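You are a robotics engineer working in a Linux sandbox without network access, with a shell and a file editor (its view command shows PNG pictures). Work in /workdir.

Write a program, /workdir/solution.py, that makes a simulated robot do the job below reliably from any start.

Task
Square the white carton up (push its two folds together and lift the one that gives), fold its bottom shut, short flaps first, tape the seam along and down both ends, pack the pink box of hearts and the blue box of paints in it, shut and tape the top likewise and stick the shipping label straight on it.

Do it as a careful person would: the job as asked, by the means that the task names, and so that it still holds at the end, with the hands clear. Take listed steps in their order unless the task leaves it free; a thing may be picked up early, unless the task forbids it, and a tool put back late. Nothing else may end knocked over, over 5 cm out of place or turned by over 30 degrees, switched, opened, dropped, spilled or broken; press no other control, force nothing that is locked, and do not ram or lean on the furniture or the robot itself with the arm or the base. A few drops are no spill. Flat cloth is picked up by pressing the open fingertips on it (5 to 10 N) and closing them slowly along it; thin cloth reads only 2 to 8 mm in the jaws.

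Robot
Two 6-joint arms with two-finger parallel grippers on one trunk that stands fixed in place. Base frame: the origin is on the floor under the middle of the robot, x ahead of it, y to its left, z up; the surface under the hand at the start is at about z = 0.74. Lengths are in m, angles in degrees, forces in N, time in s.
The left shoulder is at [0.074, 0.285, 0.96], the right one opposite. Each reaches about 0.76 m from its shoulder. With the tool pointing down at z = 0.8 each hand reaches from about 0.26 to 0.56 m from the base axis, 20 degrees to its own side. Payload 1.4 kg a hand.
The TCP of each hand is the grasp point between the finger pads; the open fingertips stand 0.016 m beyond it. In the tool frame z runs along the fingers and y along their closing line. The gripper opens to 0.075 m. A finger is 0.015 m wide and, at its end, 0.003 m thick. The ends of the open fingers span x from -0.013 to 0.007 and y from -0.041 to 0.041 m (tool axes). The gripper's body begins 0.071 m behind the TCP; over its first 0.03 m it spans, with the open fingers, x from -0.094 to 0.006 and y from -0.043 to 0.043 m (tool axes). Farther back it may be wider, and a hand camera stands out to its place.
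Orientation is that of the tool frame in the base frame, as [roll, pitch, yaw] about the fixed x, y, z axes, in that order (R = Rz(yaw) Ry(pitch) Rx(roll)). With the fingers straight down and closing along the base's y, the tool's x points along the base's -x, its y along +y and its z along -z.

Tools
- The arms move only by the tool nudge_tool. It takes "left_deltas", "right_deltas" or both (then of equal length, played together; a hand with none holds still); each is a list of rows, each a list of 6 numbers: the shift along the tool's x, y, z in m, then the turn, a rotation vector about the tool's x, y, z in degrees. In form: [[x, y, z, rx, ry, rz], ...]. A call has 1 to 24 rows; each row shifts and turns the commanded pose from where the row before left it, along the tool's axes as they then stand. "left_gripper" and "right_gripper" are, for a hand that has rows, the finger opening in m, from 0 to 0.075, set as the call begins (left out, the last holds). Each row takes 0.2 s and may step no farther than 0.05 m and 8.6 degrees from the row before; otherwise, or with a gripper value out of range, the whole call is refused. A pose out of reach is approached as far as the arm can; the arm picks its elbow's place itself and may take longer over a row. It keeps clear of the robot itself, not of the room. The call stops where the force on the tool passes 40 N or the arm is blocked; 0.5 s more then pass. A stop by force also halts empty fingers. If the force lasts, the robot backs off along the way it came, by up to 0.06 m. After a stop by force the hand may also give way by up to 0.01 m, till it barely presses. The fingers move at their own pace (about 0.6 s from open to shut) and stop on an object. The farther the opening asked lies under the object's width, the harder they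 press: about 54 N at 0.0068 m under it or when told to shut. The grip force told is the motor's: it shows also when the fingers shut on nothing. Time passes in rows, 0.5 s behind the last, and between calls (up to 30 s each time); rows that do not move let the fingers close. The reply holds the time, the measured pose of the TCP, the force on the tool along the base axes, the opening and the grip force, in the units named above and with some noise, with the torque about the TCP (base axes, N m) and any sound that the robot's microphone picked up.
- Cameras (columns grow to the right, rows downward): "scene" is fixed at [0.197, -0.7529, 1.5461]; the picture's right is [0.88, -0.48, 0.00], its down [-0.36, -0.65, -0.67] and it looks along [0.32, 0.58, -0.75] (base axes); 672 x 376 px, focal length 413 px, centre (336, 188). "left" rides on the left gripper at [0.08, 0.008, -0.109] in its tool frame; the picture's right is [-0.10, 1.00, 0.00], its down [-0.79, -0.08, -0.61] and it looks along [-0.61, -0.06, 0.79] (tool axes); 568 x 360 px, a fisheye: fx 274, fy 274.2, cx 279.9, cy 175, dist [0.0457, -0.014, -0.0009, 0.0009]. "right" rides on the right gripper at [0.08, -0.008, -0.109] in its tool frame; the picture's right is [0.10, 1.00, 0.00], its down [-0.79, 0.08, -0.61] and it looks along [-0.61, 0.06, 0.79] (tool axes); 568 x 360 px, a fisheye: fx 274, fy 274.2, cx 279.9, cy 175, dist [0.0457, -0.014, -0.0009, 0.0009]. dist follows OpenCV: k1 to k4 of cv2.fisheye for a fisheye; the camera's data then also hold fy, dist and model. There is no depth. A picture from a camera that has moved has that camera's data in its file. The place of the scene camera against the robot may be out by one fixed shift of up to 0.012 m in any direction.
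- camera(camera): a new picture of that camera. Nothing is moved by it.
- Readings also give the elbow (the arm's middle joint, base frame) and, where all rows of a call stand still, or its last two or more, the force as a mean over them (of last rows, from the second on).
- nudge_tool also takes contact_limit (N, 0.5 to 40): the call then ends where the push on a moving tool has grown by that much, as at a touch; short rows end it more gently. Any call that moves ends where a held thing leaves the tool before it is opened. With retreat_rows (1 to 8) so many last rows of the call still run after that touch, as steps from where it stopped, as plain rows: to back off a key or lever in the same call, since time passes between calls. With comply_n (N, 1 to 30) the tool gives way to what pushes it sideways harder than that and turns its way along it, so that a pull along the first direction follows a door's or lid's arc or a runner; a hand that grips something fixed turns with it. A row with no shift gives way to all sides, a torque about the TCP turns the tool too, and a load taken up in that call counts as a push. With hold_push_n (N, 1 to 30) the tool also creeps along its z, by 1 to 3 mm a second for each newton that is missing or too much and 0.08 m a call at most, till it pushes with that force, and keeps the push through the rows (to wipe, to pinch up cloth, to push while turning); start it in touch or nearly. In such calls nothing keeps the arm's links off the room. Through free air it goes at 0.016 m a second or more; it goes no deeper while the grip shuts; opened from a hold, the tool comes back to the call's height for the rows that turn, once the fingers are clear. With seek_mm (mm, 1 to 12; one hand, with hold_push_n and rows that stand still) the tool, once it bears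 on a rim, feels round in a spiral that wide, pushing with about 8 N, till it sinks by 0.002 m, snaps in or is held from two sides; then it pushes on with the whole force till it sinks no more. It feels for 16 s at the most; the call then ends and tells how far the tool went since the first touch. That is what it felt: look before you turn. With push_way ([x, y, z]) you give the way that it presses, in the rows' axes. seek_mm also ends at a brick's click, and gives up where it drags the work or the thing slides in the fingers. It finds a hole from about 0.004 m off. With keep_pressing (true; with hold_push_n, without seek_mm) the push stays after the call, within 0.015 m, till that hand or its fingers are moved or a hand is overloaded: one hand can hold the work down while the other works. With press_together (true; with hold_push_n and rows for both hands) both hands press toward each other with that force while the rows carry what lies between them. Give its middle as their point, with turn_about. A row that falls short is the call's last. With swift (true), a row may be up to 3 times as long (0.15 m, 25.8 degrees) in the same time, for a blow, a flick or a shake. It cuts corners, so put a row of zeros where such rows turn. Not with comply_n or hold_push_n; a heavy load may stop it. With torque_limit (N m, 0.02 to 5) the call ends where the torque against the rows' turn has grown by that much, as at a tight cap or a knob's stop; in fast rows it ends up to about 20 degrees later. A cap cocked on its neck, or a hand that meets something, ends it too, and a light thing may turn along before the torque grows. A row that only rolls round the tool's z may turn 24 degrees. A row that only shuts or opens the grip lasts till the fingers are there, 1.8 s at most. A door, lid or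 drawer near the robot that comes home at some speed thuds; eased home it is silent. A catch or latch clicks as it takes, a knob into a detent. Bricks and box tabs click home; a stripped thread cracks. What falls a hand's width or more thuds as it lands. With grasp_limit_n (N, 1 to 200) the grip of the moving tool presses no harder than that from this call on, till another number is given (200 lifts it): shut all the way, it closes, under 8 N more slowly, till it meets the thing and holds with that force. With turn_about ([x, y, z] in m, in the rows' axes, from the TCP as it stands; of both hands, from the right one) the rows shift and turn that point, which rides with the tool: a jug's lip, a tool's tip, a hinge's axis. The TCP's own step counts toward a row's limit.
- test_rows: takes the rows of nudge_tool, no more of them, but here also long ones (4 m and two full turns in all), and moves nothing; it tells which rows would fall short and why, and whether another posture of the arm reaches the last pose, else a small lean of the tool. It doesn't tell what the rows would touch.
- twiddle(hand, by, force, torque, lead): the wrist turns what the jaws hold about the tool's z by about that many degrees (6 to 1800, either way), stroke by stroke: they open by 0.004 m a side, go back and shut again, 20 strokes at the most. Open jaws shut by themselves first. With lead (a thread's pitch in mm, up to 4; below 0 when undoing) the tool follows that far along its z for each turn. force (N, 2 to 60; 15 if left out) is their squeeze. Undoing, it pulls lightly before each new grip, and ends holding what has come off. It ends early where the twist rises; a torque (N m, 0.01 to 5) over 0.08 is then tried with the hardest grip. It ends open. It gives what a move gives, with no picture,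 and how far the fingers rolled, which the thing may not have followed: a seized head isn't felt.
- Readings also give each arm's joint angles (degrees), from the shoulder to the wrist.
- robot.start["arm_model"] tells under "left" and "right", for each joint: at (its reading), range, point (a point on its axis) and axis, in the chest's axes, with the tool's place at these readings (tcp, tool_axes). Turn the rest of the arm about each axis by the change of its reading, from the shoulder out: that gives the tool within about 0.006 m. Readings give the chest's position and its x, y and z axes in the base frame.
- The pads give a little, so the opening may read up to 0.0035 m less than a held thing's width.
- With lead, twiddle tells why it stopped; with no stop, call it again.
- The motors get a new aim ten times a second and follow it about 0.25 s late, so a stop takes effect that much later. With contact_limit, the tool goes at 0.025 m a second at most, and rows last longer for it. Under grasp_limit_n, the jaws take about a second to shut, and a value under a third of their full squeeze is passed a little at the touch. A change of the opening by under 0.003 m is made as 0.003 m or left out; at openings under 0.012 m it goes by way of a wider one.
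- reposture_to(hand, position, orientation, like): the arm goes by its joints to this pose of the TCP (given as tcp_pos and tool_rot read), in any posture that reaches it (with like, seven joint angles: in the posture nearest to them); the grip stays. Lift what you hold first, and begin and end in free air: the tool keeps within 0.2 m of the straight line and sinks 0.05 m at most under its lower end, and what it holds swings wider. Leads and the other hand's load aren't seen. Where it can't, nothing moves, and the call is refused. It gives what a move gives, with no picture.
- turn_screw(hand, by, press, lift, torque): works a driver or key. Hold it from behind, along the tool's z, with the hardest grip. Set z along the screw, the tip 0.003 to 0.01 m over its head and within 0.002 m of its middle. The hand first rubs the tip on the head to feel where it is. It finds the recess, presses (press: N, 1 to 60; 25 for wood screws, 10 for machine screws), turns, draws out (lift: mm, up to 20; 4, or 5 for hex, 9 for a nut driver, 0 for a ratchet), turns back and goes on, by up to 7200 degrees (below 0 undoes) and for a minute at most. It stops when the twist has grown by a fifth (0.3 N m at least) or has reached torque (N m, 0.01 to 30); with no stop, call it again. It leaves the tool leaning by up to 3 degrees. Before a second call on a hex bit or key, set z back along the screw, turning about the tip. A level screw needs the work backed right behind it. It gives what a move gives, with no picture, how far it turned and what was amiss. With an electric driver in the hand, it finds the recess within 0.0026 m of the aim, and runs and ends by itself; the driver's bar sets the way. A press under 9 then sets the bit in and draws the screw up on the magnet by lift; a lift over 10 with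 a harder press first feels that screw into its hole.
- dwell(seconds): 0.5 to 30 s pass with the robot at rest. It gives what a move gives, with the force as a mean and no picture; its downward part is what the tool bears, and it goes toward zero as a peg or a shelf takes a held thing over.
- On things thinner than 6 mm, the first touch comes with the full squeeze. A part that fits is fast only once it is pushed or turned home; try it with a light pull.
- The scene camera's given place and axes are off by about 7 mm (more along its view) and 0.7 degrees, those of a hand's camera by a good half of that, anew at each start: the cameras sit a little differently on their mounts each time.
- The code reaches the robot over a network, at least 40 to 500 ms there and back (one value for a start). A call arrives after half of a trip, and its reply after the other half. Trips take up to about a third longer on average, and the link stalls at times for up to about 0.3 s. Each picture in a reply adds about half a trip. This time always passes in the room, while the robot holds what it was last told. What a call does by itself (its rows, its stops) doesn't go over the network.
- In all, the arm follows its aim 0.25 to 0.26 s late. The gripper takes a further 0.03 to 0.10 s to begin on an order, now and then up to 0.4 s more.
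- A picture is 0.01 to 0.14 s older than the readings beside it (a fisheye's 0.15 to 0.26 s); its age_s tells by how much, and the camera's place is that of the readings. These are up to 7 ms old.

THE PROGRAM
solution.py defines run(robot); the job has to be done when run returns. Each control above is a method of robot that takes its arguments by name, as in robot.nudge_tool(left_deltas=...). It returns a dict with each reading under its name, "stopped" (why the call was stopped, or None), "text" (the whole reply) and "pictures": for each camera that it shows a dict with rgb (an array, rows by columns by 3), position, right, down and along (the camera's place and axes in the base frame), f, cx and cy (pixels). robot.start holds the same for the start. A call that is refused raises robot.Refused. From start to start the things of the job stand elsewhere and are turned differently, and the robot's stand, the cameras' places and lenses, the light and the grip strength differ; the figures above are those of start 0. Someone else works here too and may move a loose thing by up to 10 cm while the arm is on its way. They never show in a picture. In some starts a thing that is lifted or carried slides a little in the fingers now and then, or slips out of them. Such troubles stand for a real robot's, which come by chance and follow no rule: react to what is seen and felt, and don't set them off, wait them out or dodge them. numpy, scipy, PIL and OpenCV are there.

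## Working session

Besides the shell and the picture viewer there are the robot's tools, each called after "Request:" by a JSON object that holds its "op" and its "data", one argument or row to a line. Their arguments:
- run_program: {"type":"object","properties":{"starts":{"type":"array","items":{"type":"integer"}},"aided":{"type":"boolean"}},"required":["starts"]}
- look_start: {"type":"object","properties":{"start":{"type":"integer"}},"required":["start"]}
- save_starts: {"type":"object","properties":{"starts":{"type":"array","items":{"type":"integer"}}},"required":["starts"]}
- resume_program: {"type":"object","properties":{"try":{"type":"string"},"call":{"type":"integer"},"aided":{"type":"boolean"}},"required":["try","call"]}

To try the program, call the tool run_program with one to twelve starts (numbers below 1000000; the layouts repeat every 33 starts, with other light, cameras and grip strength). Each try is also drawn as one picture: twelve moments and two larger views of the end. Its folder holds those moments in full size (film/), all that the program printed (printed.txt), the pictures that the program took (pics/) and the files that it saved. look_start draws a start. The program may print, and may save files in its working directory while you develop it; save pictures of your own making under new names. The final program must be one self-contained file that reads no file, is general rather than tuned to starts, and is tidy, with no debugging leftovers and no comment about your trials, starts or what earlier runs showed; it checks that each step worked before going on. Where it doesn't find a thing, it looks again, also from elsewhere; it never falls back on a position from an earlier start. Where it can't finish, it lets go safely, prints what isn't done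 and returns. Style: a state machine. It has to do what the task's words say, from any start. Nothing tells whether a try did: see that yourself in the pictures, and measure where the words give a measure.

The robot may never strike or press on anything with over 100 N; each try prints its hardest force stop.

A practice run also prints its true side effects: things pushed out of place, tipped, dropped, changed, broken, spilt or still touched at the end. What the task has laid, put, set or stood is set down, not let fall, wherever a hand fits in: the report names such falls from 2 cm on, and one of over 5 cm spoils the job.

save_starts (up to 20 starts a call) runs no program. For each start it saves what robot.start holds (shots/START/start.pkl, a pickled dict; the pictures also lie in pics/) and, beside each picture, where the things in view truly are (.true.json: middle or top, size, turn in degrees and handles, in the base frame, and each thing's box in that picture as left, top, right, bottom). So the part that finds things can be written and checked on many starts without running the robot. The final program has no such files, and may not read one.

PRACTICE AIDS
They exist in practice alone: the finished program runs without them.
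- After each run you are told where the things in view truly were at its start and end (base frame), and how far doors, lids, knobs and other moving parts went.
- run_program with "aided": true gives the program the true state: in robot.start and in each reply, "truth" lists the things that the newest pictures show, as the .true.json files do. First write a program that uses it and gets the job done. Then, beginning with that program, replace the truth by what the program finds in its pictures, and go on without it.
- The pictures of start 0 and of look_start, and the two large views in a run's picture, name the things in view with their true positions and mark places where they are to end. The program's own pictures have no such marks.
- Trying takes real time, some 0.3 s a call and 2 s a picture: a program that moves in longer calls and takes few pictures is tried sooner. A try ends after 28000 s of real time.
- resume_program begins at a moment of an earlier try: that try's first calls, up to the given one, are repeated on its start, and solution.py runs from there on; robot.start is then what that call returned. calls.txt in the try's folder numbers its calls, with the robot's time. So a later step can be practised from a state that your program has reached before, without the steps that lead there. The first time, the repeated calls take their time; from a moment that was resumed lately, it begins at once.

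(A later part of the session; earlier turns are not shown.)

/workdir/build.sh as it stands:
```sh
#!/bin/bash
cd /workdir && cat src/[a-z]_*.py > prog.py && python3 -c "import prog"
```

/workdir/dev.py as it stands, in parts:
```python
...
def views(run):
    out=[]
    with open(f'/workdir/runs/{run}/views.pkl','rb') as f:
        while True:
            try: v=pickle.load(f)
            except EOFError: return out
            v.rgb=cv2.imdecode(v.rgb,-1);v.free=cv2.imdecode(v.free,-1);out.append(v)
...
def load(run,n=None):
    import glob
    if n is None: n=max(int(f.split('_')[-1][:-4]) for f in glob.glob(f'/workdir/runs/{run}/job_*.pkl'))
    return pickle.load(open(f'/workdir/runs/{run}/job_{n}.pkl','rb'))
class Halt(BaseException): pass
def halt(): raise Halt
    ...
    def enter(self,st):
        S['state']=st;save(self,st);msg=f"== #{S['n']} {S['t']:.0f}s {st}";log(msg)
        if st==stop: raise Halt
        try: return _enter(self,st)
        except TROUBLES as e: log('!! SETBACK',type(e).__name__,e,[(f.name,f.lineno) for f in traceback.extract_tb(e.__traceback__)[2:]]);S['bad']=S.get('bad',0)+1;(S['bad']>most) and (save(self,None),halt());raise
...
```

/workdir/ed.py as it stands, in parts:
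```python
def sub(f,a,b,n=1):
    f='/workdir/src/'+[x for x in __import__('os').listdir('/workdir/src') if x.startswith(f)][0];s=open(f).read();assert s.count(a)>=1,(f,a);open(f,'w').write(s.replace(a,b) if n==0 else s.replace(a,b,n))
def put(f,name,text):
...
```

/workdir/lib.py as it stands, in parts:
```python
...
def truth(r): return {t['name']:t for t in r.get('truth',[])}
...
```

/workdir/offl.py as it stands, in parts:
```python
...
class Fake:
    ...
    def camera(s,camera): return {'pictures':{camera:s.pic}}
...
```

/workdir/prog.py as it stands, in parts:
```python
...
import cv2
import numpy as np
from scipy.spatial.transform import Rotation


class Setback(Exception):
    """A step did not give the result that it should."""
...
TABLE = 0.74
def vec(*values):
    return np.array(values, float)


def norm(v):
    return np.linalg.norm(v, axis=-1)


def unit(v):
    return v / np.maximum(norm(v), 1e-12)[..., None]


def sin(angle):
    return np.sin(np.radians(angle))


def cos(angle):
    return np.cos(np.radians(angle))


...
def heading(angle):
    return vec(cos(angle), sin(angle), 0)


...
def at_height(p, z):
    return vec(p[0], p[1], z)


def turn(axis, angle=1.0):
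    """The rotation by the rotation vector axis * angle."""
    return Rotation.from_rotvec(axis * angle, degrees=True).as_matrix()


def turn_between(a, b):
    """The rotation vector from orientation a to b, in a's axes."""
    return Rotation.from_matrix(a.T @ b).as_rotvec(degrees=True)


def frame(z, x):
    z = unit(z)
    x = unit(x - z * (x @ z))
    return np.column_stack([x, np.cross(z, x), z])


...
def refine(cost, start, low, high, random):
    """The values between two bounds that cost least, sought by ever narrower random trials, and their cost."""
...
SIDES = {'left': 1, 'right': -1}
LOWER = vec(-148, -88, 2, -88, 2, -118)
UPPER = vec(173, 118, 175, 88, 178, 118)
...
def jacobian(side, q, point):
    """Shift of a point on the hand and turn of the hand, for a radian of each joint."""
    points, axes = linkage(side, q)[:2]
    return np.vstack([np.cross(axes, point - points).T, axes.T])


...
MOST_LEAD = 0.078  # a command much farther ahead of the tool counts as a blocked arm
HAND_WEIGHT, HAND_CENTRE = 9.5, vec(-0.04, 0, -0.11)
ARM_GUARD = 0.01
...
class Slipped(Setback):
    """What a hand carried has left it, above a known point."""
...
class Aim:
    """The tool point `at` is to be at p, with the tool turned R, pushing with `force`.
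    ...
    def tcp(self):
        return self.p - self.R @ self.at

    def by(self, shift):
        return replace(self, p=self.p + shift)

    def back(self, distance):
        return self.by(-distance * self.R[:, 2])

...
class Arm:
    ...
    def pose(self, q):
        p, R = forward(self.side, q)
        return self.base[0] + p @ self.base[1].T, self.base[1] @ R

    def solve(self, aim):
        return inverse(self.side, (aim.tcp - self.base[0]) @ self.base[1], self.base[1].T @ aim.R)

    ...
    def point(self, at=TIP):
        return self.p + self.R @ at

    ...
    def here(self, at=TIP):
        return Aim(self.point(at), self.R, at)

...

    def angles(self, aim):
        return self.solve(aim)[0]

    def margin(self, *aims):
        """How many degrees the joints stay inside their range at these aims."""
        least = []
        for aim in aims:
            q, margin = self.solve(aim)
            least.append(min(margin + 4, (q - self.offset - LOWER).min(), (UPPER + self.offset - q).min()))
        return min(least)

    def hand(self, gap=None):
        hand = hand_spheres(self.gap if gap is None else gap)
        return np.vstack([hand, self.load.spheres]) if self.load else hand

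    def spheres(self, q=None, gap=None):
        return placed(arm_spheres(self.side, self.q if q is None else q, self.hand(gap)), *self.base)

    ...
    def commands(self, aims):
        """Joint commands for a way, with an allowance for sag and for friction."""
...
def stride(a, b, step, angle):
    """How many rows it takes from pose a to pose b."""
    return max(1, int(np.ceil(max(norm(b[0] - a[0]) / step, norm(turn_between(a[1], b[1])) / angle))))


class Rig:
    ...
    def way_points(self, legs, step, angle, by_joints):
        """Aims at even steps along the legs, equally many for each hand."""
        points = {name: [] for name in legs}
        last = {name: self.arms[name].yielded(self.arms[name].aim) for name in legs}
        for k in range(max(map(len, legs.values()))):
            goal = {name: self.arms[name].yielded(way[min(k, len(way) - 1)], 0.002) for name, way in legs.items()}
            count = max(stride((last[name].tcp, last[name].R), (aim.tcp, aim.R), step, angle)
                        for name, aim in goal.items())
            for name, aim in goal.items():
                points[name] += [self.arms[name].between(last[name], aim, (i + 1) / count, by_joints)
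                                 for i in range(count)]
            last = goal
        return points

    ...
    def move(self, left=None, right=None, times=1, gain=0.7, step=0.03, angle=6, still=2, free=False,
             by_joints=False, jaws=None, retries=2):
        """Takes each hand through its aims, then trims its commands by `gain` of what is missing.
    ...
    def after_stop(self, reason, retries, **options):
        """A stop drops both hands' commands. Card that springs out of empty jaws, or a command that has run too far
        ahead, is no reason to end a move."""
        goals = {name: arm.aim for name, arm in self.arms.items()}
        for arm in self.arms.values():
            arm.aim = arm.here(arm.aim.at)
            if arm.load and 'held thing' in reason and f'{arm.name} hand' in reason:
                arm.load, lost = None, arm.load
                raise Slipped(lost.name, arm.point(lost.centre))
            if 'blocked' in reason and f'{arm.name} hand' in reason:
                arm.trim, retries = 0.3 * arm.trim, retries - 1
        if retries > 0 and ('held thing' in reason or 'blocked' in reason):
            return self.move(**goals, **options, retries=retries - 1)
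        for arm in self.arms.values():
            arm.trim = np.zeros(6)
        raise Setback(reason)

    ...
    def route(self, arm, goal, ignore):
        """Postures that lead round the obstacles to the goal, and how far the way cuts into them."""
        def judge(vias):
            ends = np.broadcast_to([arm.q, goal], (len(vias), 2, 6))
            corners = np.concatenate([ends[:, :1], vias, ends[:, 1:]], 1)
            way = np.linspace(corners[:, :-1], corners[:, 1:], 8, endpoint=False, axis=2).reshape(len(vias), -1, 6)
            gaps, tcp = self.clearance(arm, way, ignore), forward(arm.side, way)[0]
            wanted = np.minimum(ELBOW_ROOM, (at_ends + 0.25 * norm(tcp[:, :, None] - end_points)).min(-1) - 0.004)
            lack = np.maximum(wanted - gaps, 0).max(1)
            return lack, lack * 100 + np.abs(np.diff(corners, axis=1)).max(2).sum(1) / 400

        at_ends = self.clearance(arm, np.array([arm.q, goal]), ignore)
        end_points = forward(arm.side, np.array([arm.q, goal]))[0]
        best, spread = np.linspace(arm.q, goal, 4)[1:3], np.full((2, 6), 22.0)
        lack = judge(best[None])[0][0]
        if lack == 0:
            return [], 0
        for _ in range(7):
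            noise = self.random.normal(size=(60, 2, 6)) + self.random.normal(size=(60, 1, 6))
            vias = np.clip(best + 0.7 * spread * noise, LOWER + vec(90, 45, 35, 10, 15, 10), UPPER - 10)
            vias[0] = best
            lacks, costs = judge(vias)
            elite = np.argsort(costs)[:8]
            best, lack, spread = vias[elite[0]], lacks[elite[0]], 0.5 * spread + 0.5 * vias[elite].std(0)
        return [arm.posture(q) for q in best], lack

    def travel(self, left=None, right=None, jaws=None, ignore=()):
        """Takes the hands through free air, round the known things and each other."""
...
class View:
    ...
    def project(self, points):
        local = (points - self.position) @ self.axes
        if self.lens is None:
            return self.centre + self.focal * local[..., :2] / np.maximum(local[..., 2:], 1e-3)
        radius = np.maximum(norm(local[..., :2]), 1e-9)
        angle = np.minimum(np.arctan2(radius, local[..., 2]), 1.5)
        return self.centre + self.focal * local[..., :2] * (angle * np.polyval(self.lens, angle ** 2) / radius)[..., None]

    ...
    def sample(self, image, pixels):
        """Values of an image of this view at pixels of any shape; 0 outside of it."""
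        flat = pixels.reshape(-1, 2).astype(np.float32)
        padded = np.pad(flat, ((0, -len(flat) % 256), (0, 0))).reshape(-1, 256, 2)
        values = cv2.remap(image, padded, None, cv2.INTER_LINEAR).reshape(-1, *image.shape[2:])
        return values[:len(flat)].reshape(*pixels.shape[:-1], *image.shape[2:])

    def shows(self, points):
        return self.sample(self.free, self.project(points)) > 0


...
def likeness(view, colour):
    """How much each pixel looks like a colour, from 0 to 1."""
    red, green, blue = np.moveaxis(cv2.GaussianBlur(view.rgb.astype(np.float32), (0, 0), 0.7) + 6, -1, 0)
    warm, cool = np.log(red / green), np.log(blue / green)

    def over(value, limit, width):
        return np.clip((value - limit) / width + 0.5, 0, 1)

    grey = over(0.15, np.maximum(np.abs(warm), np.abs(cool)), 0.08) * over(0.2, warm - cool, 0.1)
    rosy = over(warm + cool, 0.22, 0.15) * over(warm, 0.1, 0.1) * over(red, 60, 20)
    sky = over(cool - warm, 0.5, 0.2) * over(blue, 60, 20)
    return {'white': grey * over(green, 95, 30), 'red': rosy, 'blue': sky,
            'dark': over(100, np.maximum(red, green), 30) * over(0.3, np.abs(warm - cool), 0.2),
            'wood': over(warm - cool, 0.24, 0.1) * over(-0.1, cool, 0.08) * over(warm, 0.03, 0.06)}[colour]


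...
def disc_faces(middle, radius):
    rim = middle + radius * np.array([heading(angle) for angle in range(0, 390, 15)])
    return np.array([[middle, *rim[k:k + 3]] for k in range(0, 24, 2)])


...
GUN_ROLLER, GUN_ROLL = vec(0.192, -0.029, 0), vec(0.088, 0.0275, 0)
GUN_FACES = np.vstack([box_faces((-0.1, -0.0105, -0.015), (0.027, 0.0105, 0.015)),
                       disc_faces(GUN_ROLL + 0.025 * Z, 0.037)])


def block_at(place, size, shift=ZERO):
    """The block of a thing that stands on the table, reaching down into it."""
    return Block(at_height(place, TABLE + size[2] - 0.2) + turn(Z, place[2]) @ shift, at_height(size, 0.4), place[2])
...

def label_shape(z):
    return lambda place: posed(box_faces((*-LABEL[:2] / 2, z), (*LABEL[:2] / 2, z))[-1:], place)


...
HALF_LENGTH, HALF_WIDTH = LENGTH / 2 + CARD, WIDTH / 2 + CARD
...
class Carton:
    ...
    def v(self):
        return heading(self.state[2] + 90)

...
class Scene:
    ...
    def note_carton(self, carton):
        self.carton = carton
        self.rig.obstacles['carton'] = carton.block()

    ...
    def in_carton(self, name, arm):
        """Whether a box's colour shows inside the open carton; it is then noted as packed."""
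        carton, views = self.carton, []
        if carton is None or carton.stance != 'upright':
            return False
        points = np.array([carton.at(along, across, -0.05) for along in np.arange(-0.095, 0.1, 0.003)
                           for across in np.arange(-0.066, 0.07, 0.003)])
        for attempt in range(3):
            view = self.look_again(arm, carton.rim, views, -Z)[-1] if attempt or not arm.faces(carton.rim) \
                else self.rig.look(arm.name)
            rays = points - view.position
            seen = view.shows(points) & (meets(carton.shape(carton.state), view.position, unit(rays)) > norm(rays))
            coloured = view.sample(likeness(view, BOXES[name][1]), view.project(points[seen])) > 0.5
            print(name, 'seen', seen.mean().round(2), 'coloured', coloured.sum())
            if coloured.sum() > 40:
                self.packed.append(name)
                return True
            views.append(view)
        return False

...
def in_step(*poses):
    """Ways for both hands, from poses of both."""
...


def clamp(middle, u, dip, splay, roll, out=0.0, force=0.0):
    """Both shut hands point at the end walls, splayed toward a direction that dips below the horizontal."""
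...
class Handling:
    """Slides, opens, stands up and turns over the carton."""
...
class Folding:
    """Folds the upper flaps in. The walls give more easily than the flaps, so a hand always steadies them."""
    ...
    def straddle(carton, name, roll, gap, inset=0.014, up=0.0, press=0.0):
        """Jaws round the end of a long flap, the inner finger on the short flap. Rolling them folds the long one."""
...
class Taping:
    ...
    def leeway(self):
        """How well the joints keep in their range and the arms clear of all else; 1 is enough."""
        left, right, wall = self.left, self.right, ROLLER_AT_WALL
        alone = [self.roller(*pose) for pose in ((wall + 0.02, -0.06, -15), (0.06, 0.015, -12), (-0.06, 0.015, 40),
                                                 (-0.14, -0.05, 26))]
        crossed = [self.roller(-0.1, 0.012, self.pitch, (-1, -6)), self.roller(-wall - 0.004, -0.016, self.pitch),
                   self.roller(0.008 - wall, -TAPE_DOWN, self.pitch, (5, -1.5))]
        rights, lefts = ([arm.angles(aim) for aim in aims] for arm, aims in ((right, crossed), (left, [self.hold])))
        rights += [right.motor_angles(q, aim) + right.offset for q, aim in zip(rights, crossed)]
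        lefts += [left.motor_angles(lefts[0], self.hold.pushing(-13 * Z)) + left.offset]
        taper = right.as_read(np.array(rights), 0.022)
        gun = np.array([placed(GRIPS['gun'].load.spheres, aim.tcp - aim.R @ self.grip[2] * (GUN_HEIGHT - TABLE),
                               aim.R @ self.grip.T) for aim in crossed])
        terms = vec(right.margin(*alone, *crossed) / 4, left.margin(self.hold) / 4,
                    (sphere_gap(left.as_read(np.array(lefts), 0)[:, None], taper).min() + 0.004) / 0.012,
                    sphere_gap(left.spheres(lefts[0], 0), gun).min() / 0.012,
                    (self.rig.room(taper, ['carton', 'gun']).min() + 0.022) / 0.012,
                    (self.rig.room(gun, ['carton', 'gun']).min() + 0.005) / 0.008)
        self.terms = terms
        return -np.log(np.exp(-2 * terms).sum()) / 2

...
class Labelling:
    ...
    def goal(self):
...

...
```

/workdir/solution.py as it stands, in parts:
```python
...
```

View /workdir/v/a.png

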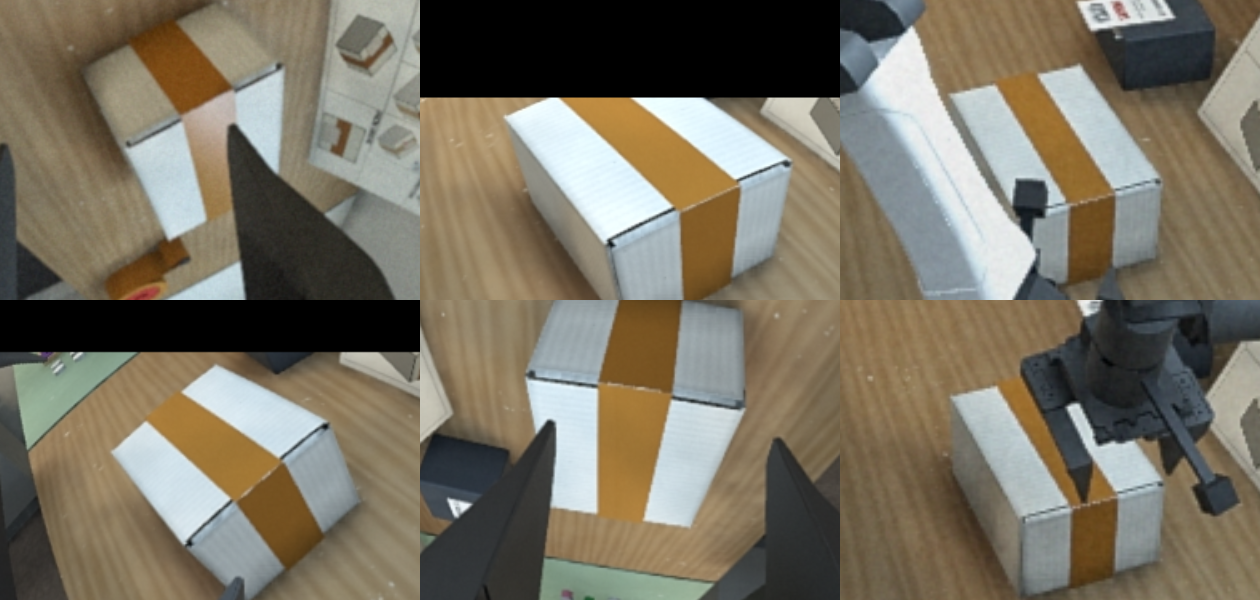

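```bash
cd /workdir && cat ed.py; sed -n '/^def find_label/,$p' src/e_things.py | head -24; grep -n "^FINDERS\|^ROOM" -A3 src/*.py | cut -c1-200; cat > e2.py <<'E'
from ed import *
sub('a',"import numpy as np\n","import numpy as np\nfrom scipy.optimize import lsq_linear\n")
sub('b','''    def angles(self, aim):
        return self.solve(aim)[0]
''','''    def angles(self, aim):
        """The posture for an aim. Where the joints' range ends, the place is kept rather than the turn."""
        low, high = LOWER + self.offset + vec(2, 2, 17, 2, 2, 2), UPPER + self.offset - 2
        q = self.solve(aim)[0]
        if ((low < q) & (q < high)).all():
            return q
        q, weights = np.clip(q, low, high), vec(20, 20, 20, 1, 1, 1)
        for _ in range(5):
            p, R = self.pose(q)
            missing = np.r_[aim.p - p - R @ aim.at, np.radians(R @ turn_between(R, aim.R))]
            slopes = np.vstack([weights[:, None] * jacobian(self.side, q, p + R @ aim.at), 0.1 * np.eye(6)])
            q = q + np.degrees(lsq_linear(slopes, np.r_[weights * missing, np.zeros(6)],
                                          np.radians([low - q, high - q]), method='bvls').x)
        return q
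''')
sub('b','''            q, margin = self.solve(aim)
            if margin < -4:
                raise''','''            q = self.angles(aim)
            if norm(turn_between(self.pose(q)[1], aim.R)) > 16:
                raise''')
sub('b','''            count = max(stride((last[name].tcp, last[name].R), (aim.tcp, aim.R), step, angle)
                        for name, aim in goal.items())
''','''            count = max(max(stride((last[name].tcp, last[name].R), (aim.tcp, aim.R), step, angle),
                            int((norm(aim.force) - norm(last[name].force)) / FORCE_STEP)) for name, aim in goal.items())
''')
sub('b',"HAND_WEIGHT, HAND_CENTRE","FORCE_STEP = 1.5  # how much a push may grow in a row\nHAND_WEIGHT, HAND_CENTRE")
sub('b','''        """A stop drops both hands' commands. Card that springs out of empty jaws, or a command that has run too far
        ahead, is no reason to end a move."""
        goals = {name: arm.aim for name, arm in self.arms.items()}
        for arm in self.arms.values():
            arm.aim = arm.here(arm.aim.at)
            if arm.load and 'held thing' in reason and f'{arm.name} hand' in reason:
                arm.load, lost = None, arm.load
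                raise Slipped(lost.name, arm.point(lost.centre))
            if 'blocked' in reason and f'{arm.name} hand' in reason:
                arm.trim, retries = 0.3 * arm.trim, retries - 1
        if retries > 0 and ('held thing' in reason or 'blocked' in reason):
''','''        """A stop drops both hands' commands. Card that springs out of empty jaws, a command that has run too far
        ahead, or the jolt of a touch that was meant, is no reason to end a move."""
        goals, harmless = {name: arm.aim for name, arm in self.arms.items()}, 'held thing' in reason
        for arm in self.arms.values():
            meant, arm.aim = arm.aim.force.any() and 'its limit' in reason, arm.here(arm.aim.at)
            if arm.load and 'held thing' in reason and f'{arm.name} hand' in reason:
                arm.load, lost = None, arm.load
                raise Slipped(lost.name, arm.point(lost.centre))
            if (meant or 'blocked' in reason) and f'{arm.name} hand' in reason:
                arm.trim, retries, harmless = 0.3 * arm.trim, retries - 1, True
        if retries > 0 and harmless:
''')
sub('b','''            return lack, lack * 100 + np.abs(np.diff(corners, axis=1)).max(2).sum(1) / 400
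''','''            length = np.abs(np.diff(corners, axis=1)).max(2).sum(1) / 400 + norm(np.diff(tcp, axis=1)).sum(1) / 2
            return lack, 100 * lack + length + bool(arm.load) * tcp[..., 2].mean(1)
''')
sub('b','''        for _ in range(7):
            noise''','''        for _ in range(16 if arm.load else 8):
            noise''')
# clamp planning
put('i','clamp','''def clamp(side, middle, u, dip, splay, roll, out=0.0, force=0.0):
    """A shut hand points at its end wall, splayed toward a direction that dips below the horizontal."""
    inward, toward = side * u, cos(dip) * np.cross(Z, u) - sin(dip) * Z
    R = frame(cos(splay) * inward + sin(splay) * toward, toward) @ turn(Z, -side * roll)
    return Aim(middle - (HALF_LENGTH + out) * inward, R, force=force * (inward + 0.05 * Z))
''')
put('i','tumble','''    def suited(self, arm, middles, axes, poses):
        """Poses of the clamp, changed as little as an arm needs on a way; they turn the carton just as far."""
        def changed(first_dip, last_dip, splay, roll):
            dips = np.linspace(first_dip, last_dip, len(poses))
            return poses + np.c_[dips, np.full(len(poses), splay), roll - dips]

        def cost(change):
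            aims = [clamp(arm.side, middles[k], axes[k], *pose) for k, pose in enumerate(changed(*change))
                    if k in (0, 1, len(poses) // 2, len(poses) - 2, len(poses) - 1)]
            room = self.rig.room(arm.spheres(np.array([arm.solve(aim)[0] for aim in aims]), 0), ['carton']).min()
            return max(11 - arm.margin(*aims), 0) / 4 + 100 * max(0.008 - room, 0) + norm(change / reach) / 2

        reach = vec(35, 35, 4, 50)
        poses = changed(*refine(cost, np.zeros(4), -reach, reach, self.rig.random)[0])
        if arm.margin(*(clamp(arm.side, *place, *pose) for *place, pose in zip(middles, axes, poses))) < -5:
            raise Setback('the carton is out of reach')
        return poses

    def tumble(self, carton, grasp, poses, goal, height, lift):
        """Lifts the carton by its end walls, turns it through poses of the clamp, and sets it down as the goal."""
        rig, landing, last = self.rig, at_height(goal.state, height), len(poses) + 1
        shares = np.r_[0, np.linspace(0, 1, len(poses)), 1][:, None]
        middles, axes = grasp + shares * (landing - grasp), unit(carton.u + shares * (goal.u - carton.u))
        middles[1:last, 2] = height + lift
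        poses = {name: self.suited(arm, middles, axes, np.vstack([poses[0], poses, poses[-1]]))
                 for name, arm in rig.arms.items()}

        def both(k, out, force=0.0, up=0.0, splay=0.0):
            return {name: clamp(side, middles[k] + up * Z, axes[k], *poses[name][k] + splay * Y, out, force)
                    for name, side in SIDES.items()}

        rig.travel(**both(0, 0.025, up=0.01, splay=10), jaws=dict.fromkeys(SIDES, 0))
        rig.move(**both(0, 0.01), times=2)
        for force in (3, 7):
            rig.move(**both(0, 0, force), gain=0)
        out = norm(self.left.point() - self.right.point()) / 2 - HALF_LENGTH
        if abs(out) > 0.012:
            raise Setback('the carton is not between the hands')
        self.scene.carton_to_be = goal
        rig.move(**both(1, out, 7), gain=0, step=0.015)
        for first in range(2, last, 5):
            rig.move(**in_step(*(both(k, out, 7) for k in range(first, min(first + 5, last)))), gain=0, step=0.015)
        for up in (0.012, -0.008):
            rig.move(**both(last, out, 7, up), gain=0, step=0.015)
        rig.move(**both(last, 0.01), free=True)
        rig.move(**in_step(both(last, 0.03), both(last, 0.05, up=0.03, splay=12)), free=True)
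        self.scene.carton_to_be = carton
        self.scene.note_carton(goal)
        return goal
''')
sub('j',"        self.terms = terms\n","")
sub('g',"            print(name, 'seen', seen.mean().round(2), 'coloured', coloured.sum())\n","")
E
python3 e2.py && ./build.sh && cat > t25.py <<'E'
from dev import *
import time
for run,n in (('089_start6',155),('089_start7',149),('089_start5',147),('089_start0',372),('089_start0',389),('089_start0',491)):
  j,s,T=load(run,n);H=j.handling;c=j.scene.carton;_s=Handling.suited
  def suited(arm,m,a,p):
    t=time.time();r=_s(H,arm,m,a,p);A=[clamp(arm.side,*x,*y) for *x,y in zip(m,a,r)]
    print('  ',arm.name,r[0].round(),r[-1].round(),round(arm.margin(*A)),j.rig.room(arm.spheres(np.array([arm.angles(x) for x in A]),0),['carton']).min().round(3),'%.1fs'%(time.time()-t));return r
  H.suited=suited;j.rig.travel=lambda **k:halt();print(run,s)
  try: j.enter(s)
  except Halt: pass
j,s,T=load('089_start3',184);c=j.scene.carton;a=j.right;A=Folding.straddle(c,'right',10,0.058,0.042,0.02).back(0.025).by(0.08*Z);q=a.angles(A);p,R=a.pose(q);print(q,p+R@A.at-A.p,norm(turn_between(R,A.R)))
E
python3 t25.py
```

```text
def sub(f,a,b,n=1):
    f='/workdir/src/'+[x for x in __import__('os').listdir('/workdir/src') if x.startswith(f)][0];s=open(f).read();assert s.count(a)>=1,(f,a);open(f,'w').write(s.replace(a,b) if n==0 else s.replace(a,b,n))
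def put(f,name,text):
    "replaces the function or method of that name"
    import re
    f='/workdir/src/'+[x for x in __import__('os').listdir('/workdir/src') if x.startswith(f)][0];L=open(f).read().split('\n')
    i=[k for k,l in enumerate(L) if re.match(r'\s*(def|class) '+name+r'[(:]',l)];assert len(i)==1,(name,i);i=i[0];ind=len(L[i])-len(L[i].lstrip());j=i+1
    while j<len(L) and (not L[j].strip() or len(L[j])-len(L[j].lstrip())>ind): j+=1
    while not L[j-1].strip(): j-=1
    new=text.strip('\n').split('\n') if text else []
    if not new:
        while j<len(L) and not L[j].strip(): j+=1
    open(f,'w').write('\n'.join(L[:i]+new+L[j:]))
def find_label(views, allowed):
    """The label on its feeder: its middle, and the bearing from its free end into the feeder."""
    z = TABLE + FEEDER[2]

    def surround(along, across):
        return within(along - FEEDER_BEHIND_LABEL, across, *FEEDER[1::-1]) - 2.0 * within(along, across, *LABEL[:2])

    layers = [('white', z, rectangle(*LABEL[:2])), ('dark', z, surround)]
    return fit(label_shape(z), search(views, layers, 0.12, allowed, range(-75, 76, 5)), (0.008, 0.008, 6), views, 'white')


def find_table(views):
    """Where the wooden table begins ahead of the robot, and where it ends on the left."""
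    grid = table_grid(TABLE, 0.004)
    warmth, weight = fused(views, lambda view: view.rgb @ np.float32([1, 0, -0.6]), grid)
    xs, ys = grid[0, :, 0], grid[:, 0, 1]
    ahead = np.median(warmth[np.abs(ys + 0.1) < 0.45], 0)
    front = xs[2 + np.argmax((ahead[4:] - ahead[:-4]) * (xs[2:-2] < 0.42) * (xs[2:-2] > 0.14))]
    redness = fused(views, lambda view: view.rgb @ np.float32([1, -1, 0]), grid)[0]
    across = np.median(redness[:, np.abs(xs - front - 0.17) < 0.15], 1)
    return front, ys[3 + np.argmax((across[:-6] - across[6:]) * (ys[3:-3] > 0.25))]


def find_leaflet(marks, things):
src/e_things.py:123:FINDERS = {'sheet': find_sheet, 'gun': find_gun, 'label': find_label, **{name: partial(find_box, name) for name in BOXES}}
src/e_things.py-124-
src/e_things.py-125-# The size of the block that each thing fills, and the shift of its middle from the thing's place.
src/e_things.py:126:ROOM = {'sheet': (SHEET, ZERO), 'gun': (vec(0.31, 0.125, 0.058), vec(0.055, 0.016, 0)),
src/e_things.py-127-        'label': (FEEDER + 0.02 * X, (FEEDER_BEHIND_LABEL - 0.01) * X), **{name: (BOXES[name][0], ZERO) for name in BOXES}}
089_start6 recoverTraceback (most recent call last):
  File "/workdir/prog.py", line 459, in call
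    reply = getattr(self.robot, control)(**arguments)
            ~~~~~~~^^^^^^^^^^^^^^^^^^^^^
AttributeError: 'NoneType' object has no attribute 'nudge_tool'

During handling of the above exception, another exception occurred:

Traceback (most recent call last):
  File "/workdir/t25.py", line 9, in <module>
    try: j.enter(s)
         ~~~~~~~^^^
  File "/workdir/prog.py", line 2488, in enter
    return getattr(self, state)()
           ~~~~~~~~~~~~~~~~~~~~^^
  File "/workdir/prog.py", line 2462, in recover
    self.rig.draw_back()
    ~~~~~~~~~~~~~~~~~~^^
  File "/workdir/prog.py", line 566, in draw_back
    self.move(self.left.aim, self.right.aim, free=True, still=4,
    ~~~~~~~~~^^^^^^^^^^^^^^^^^^^^^^^^^^^^^^^^^^^^^^^^^^^^^^^^^^^
  File "/workdir/prog.py", line 527, in move
    stopped = self.send(poses, jaws or {})
  File "/workdir/dev.py", line 47, in send
    r=_send(rig,poses,jaws,**k);o=[]
  File "/workdir/prog.py", line 475, in send
    reply = self.call('nudge_tool', **arguments, **options)
  File "/workdir/dev.py", line 43, in call
    reply=_call(rig,control,**k);S['reply']=reply
  File "/workdir/prog.py", line 460, in call
    except self.robot.Refused as refusal:
           ^^^^^^^^^^^^^^^^^^
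AttributeError: 'NoneType' object has no attribute 'Refused'
```

```bash
cd /workdir && sed -i "s/print(run,s)/s=s.replace('recover','stand_up');print(run,s)/" t25.py && python3 t25.py 2>&1 | tail -25
```

```text
089_start6 stand_up
   left [66. 19. 19.] [ 70.  19. 106.] 16 0.008 1.1s
   right [ 63.  16. -17.] [64. 16. 73.] 11 0.012 1.1s
089_start7 stand_up
   left [ 54.  15. -17.] [64. 15. 64.] 11 0.017 1.1s
   right [45. 15. -4.] [65. 15. 68.] 11 0.021 1.0s
089_start5 stand_up
   left [49. 17. 10.] [66. 17. 84.] 19 0.008 1.1s
   right [ 50.  16. -16.] [69. 16. 56.] 11 0.034 1.0s
089_start0 turn_over
   left [65. 15. 95.] [65. 15. 95.] 13 0.076 0.9s
   right [65. 15. 95.] [65. 15. 95.] 17 0.065 0.9s
089_start0 turn_over
   left [ 42.  15. -19.] [ 73.  15. 126.] 11 0.008 1.1s
   right [37. 15. 10.] [ 70.  15. 153.] 12 0.01 1.0s
089_start0 place_carton
   left [65. 15. 94.] [66. 15. 94.] 11 0.025 0.9s
   right [70. 18. 90.] [98. 18. 62.] 12 0.008 1.0s
[ -1.74   23.541  81.451  86.319  23.764 -87.608] [-0.  0. -0.] 3.9418471429781525
```

```bash
cd /workdir && cat > e2.py <<'E'
from ed import *
sub('d',"""'blue': sky,
""","""'blue': sky,
            'tape': over(warm - cool, 0.95, 0.3) * over(-0.3, cool, 0.2),
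""")
sub('e','''                       disc_faces(GUN_ROLL + 0.025 * Z, 0.037)])
''','''                       disc_faces(GUN_ROLL + 0.025 * Z, 0.037)])
GUN_HULL = np.vstack([*GUN_FACES[:2], *(disc_faces(middle + z * Z, radius)[:, 1] for z in (-0.029, 0.027)
                                        for middle, radius in ((GUN_ROLL, 0.051), (GUN_ROLLER, 0.014)))])
GUN_RESTS = vec((0, 0), (0, 180), (-21, -90), (47, -90), (-6, 90))  # pitch and roll: on either side, or on an edge
''')
sub('e','''def label_shape(z):''','''def gun_pose(state):
    """The gun's origin and axes for (x, y, the gap under it, bearing, pitch, roll); the state may be a stack."""
    R = Rotation.from_euler('ZYX', state[..., 3:], degrees=True).as_matrix()
    return state[..., :3] + (TABLE - (R[..., 2, :] @ GUN_HULL.T).min(-1))[..., None] * Z, R


def gun_colours(states, views, images):
    """How well handle, hub and roll show their colours at these states, in blurred images of red and of tape."""
    ring = np.array([heading(angle) for angle in range(0, 360, 60)])
    points = np.vstack([np.linspace(-0.088 * X, 0.015 * X, 6), GUN_ROLL + 0.026 * Z + 0.022 * ring,
                        GUN_ROLL + 0.046 * ring, GUN_ROLLER])
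    p, R = gun_pose(states)
    points, total, weight = points @ np.swapaxes(R, 1, 2) + p[:, None], 0, 1.0
    for view, image in zip(views, images):
        red, tape, free = np.moveaxis(view.sample(image, view.project(points)), -1, 0)
        facing = np.clip(3 * (unit(view.position - p) * R[:, :, 2]).sum(1), 0, 1)[:, None]
        shown = free * np.c_[np.full((len(p), 6), 1.5), np.repeat(facing, 6, 1), np.full((len(p), 7), 0.7)]
        total += (shown * np.c_[red[:, :12], np.maximum(tape, facing * red)[:, 12:]]).sum(1)
        weight += shown.sum(1) + 2
    return total / weight


def find_fallen_gun(views, around, carton_height):
    """The gun's state however it lies, on the table or on the carton, and how well its colours show there."""
    random, count = np.random.default_rng(0), 12000
    sharp = [np.dstack([likeness(view, 'red'), likeness(view, 'tape'), np.float32(view.free)]) for view in views]
    states = np.c_[around[:2] + random.uniform(-0.25, 0.25, (count, 2)), random.choice([0, 0, carton_height], count),
                   random.uniform(-180, 180, count), GUN_RESTS[random.integers(len(GUN_RESTS), size=count)]]
    for scale in 0.84 ** np.arange(14):
        images = [cv2.GaussianBlur(image, (0, 0), 2 + 9 * scale ** 2) for image in sharp]
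        scores = gun_colours(states, views, images)
        best = states[np.argsort(-scores)[:int(10 + 400 * scale)]]
        states = np.repeat(best, 2500 // len(best), 0)
        states += scale * random.normal(size=states.shape) * vec(0.02, 0.02, 0.004, 20, 10, 16)
        states = np.vstack([best, states])
        states[:, 2] = np.maximum(states[:, 2], 0)
    return best[0], scores.max()


def label_shape(z):''')
E
python3 e2.py && ./build.sh && cat > t26.py <<'E'
from dev import *
import time,sys
def test(run,a,b,k,draw=False):
    V=[v for v in views(run) if a<v.n<=b];t=[v.truth['red tape gun'] for v in V if 'red tape gun' in v.truth][-1];g=vec(*t['centre'])
    V=[v for v in V if v.shows(g[None])[0]]
    for i in range(0,max(len(V)-k,0)+1,3):
        W=V[i:i+k];t0=time.time();s,sc=find_fallen_gun(W,g+vec(0.08,-0.1,0),0.17);p,R=gun_pose(s)
        print(run,''.join(v.camera[0] for v in W),s.round(3),round(sc,2),'centre',((p+R@vec(0.057,0.016,0)-g)*1e3).round(),'handle',((p-0.037*R[:,0]-t['handles'][0])*1e3).round(),t['yaw'],t['tilt'],'%.1fs'%(time.time()-t0))
if __name__=='__main__':
  test('089_start5',351,999,4);test('089_start5',351,999,3);test('089_start1',293,305,4);test('089_start1',0,28,4)
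E
python3 t26.py
```

```text
089_start5 rrrr [   0.543   -0.755    0.      99.301  -20.324 -116.282] 0.86 centre [-9.  9.  7.] handle [ 1. 10.  5.] 89.0 90 0.6s
089_start5 rlrl [  0.537  -0.751   0.     86.533 -20.846 -90.266] 0.65 centre [-9. 13.  2.] handle [-13.  13.   0.] 89.0 90 0.6s
089_start5 lrrr [  0.539  -0.752   0.     86.262 -20.593 -91.107] 0.62 centre [-6. 11.  2.] handle [-11.  12.   1.] 89.0 90 0.6s
089_start5 rrr [   0.543   -0.756    0.      99.323  -19.93  -118.88 ] 0.86 centre [-9.  8.  7.] handle [0. 9. 5.] 89.0 90 0.5s
089_start5 rlr [  0.493  -0.643   0.012 130.203 -35.161 -64.412] 0.69 centre [-98. 100.  55.] handle [-36. 133.  29.] 89.0 90 0.6s
089_start5 lrr [  0.539  -0.753   0.     85.943 -20.683 -91.626] 0.59 centre [-7. 11.  2.] handle [-12.  12.   1.] 89.0 90 0.5s
089_start1 ssr [  0.55   -0.506   0.    136.183   0.012   0.225] 0.8 centre [-10.   4.   0.] handle [-9.  5.  0.] 134.0 0 0.5s
089_start1 rlrr [   0.279   -0.472    0.    -176.589   -6.494   97.825] 0.74 centre [-172.  -34.   17.] handle [ 9.  1. -9.] 9.0 0 0.7s
089_start1 rrrl [   0.278   -0.476    0.    -182.95    -7.056  104.974] 0.76 centre [-173.  -30.   20.] handle [ 8. -7. -7.] 9.0 0 0.7s
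```

```bash
cd /workdir && cat > e2.py <<'E'
from ed import *
put('e','find_fallen_gun','''def find_fallen_gun(views, around, carton_height):
    """The gun's state however it lies, on the table or on the carton, and how well its colours show there."""
    random = np.random.default_rng(0)
    sharp = [np.dstack([likeness(view, 'red'), likeness(view, 'tape'), np.float32(view.free)]) for view in views]
    kinds = vec(*((*around[:2], base, bearing, *rest) for base in (0, carton_height) for bearing in range(0, 360, 45)
                  for rest in GUN_RESTS[:2 if base else None]))[:, None]
    states = kinds + random.uniform(-1, 1, (len(kinds), 900, 6)) * vec(0.25, 0.25, 0, 23, 0, 0)
    for scale in 0.8 ** np.arange(12):
        images = [cv2.GaussianBlur(image, (0, 0), 2 + 9 * scale ** 2) for image in sharp]
        states[..., 2] = np.abs(states[..., 2])
        scores = np.array([gun_colours(each, views, images) for each in states])
        scores -= 0.1 * np.tanh(norm((states - kinds) / vec(np.inf, np.inf, 0.03, np.inf, 30, 30)))
        best = np.take_along_axis(states, np.argsort(-scores)[:, :6, None], 1)
        jitter = scale * random.normal(size=(len(kinds), 150, 6)) * vec(0.02, 0.02, 0.003, 14, 6, 8)
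        states = np.hstack([best, np.repeat(best, 25, 1) + jitter])
    return best[scores.max(1).argmax(), 0], scores.max()
''')
E
python3 e2.py && ./build.sh && python3 t26.py
```

```text
089_start5 rrrr [  0.539  -0.76    0.     87.814 -20.963 -90.332] 0.84 centre [-8.  4.  2.] handle [-10.   5.   1.] 89.0 90 1.9s
089_start5 rlrl [  0.538  -0.751   0.     86.423 -20.783 -90.114] 0.66 centre [-9. 12.  2.] handle [-13.  13.   0.] 89.0 90 1.6s
089_start5 lrrr [  0.542  -0.752   0.     87.88  -20.486 -90.676] 0.62 centre [-6. 12.  2.] handle [-7. 12.  1.] 89.0 90 1.8s
089_start5 rrr [  0.539  -0.759   0.     87.269 -21.018 -89.716] 0.85 centre [-9.  4.  2.] handle [-11.   5.   1.] 89.0 90 1.4s
089_start5 rlr [  0.539  -0.753   0.     86.635 -20.792 -90.166] 0.68 centre [-7. 11.  2.] handle [-11.  11.   0.] 89.0 90 1.2s
089_start5 lrr [  0.538  -0.752   0.     85.633 -20.776 -89.773] 0.59 centre [-7. 11.  2.] handle [-12.  12.   0.] 89.0 90 1.2s
089_start1 ssr [  0.549  -0.506   0.    136.242   0.09    0.514] 0.79 centre [-10.   4.   1.] handle [-9.  6.  1.] 134.0 0 1.1s
089_start1 rlrr [  0.274  -0.473   0.    185.113  -6.103  90.207] 0.73 centre [-177.  -39.   15.] handle [  5.   1. -10.] 9.0 0 1.6s
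089_start1 rrrl [  0.279  -0.474   0.    174.435  -5.925  89.64 ] 0.74 centre [-172.  -30.   16.] handle [ 10.  -6. -10.] 9.0 0 1.6s
```

```bash
cd /workdir && cat > e2.py <<'E'
from ed import *
put('e','gun_colours','''def gun_colours(states, views, images):
    """For handle, hub and roll at these states: how much of their colour shows in images of red and of tape,
    and how much of them is in view."""
    ring = np.array([heading(angle) for angle in range(0, 360, 60)])
    points = np.vstack([np.linspace(-0.088 * X, 0.015 * X, 6), GUN_ROLL + 0.026 * Z + 0.022 * ring,
                        GUN_ROLL + 0.046 * ring, GUN_ROLLER])
    p, R = gun_pose(states)
    points, total, weight = points @ np.swapaxes(R, 1, 2) + p[:, None], 0, 1.0
    for view, image in zip(views, images):
        red, tape, free = np.moveaxis(view.sample(image, view.project(points)), -1, 0)
        facing = np.clip(3 * (unit(view.position - p) * R[:, :, 2]).sum(1), 0, 1)[:, None]
        shown = free * np.c_[np.full((len(p), 6), 1.5), np.repeat(facing, 6, 1), np.full((len(p), 7), 0.7)]
        total += (shown * np.c_[red[:, :12], np.maximum(tape, facing * red)[:, 12:]]).sum(1)
        weight += shown.sum(1)
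    return total, weight
''')
sub('e','''        scores = np.array([gun_colours(each, views, images) for each in states])
        scores -= 0.1 * np.tanh(norm((states - kinds) / vec(np.inf, np.inf, 0.03, np.inf, 30, 30)))
''','''        shown, in_view = np.moveaxis([gun_colours(each, views, images) for each in states], 1, 0)
        unsteady = np.tanh(norm((states - kinds) / vec(np.inf, np.inf, 0.03, np.inf, 30, 30)))
        scores = (shown - 0.6 * (1 - scale) * in_view) / len(views) - 0.8 * unsteady
''')
sub('e','''    return best[scores.max(1).argmax(), 0], scores.max()''','''    return best[scores.max(1).argmax(), 0], (shown / in_view).flat[scores.argmax()]''')
E
python3 e2.py && ./build.sh && sed -i "s/test('089_start1',0,28,4)/test('089_start1',0,28,4);test('089_start3',0,28,4);test('089_start7',0,28,3);test('089_start6',0,28,3)/" t26.py && python3 t26.py | cut -c1-150
```

```text
089_start5 rrrr [  0.539  -0.759   0.     87.976 -20.434 -89.569] 0.93 centre [-9.  5.  2.] handle [-10.   5.   1.] 89.0 90 1.6s
089_start5 rlrl [  0.539  -0.752   0.     86.092 -20.653 -89.636] 0.73 centre [-7. 12.  1.] handle [-12.  12.   0.] 89.0 90 1.6s
089_start5 lrrr [  0.538  -0.75    0.     85.528 -20.258 -90.587] 0.7 centre [-7. 14.  2.] handle [-12.  14.   1.] 89.0 90 1.6s
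089_start5 rrr [  0.556  -0.757   0.     94.198 -20.712 -89.241] 0.93 centre [2. 7. 2.] handle [11.  7.  1.] 89.0 90 1.3s
089_start5 rlr [  0.538  -0.753   0.     86.242 -20.698 -89.531] 0.76 centre [-9. 10.  2.] handle [-13.  11.   0.] 89.0 90 1.2s
089_start5 lrr [  0.537  -0.753   0.     85.424 -20.284 -90.328] 0.66 centre [-8. 11.  2.] handle [-14.  11.   1.] 89.0 90 1.2s
089_start1 ssr [  0.548  -0.506   0.    135.377   0.036  -0.141] 0.89 centre [-10.   4.   0.] handle [-10.   5.   0.] 134.0 0 1.1s
089_start1 rlrr [ 0.35  -0.462  0.     9.575 -2.26   0.689] 0.71 centre [7. 2. 1.] handle [ 8.  3. -3.] 9.0 0 1.7s
089_start1 rrrl [  0.355  -0.461   0.001 372.617  -4.722   7.033] 0.77 centre [11.  6.  4.] handle [13.  2. -6.] 9.0 0 1.7s
089_start3 rlrr [ 0.398 -0.485  0.     6.312 -0.602 -0.076] 0.8 centre [-5. -7.  0.] handle [-8. -0. -1.] 10.0 0 1.7s
089_start3 rrrl [ 0.395 -0.473  0.     9.051 -1.115 -0.188] 0.84 centre [-9.  8.  0.] handle [-10.  10.  -1.] 10.0 0 1.6s
089_start7 rlr [  0.415  -0.634   0.    390.245  -0.079   0.113] 0.69 centre [  3. -15.   0.] handle [  1. -13.   0.] 31.0 0 1.3s
089_start7 rrl [ 0.402 -0.598  0.    32.809  2.452 12.317] 0.61 centre [-12.  22.  18.] handle [-12.  21.  19.] 31.0 0 1.3s
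089_start7 rrs [ 0.406 -0.613  0.    31.983  1.595 -0.775] 0.87 centre [-7.  7.  4.] handle [-8.  7.  6.] 31.0 0 1.2s
089_start6 rrl [  0.414  -0.554   0.    361.283  -0.228   0.524] 0.75 centre [-12.  15.   0.] handle [-11.   6.  -0.] -5.0 0 1.3s
```

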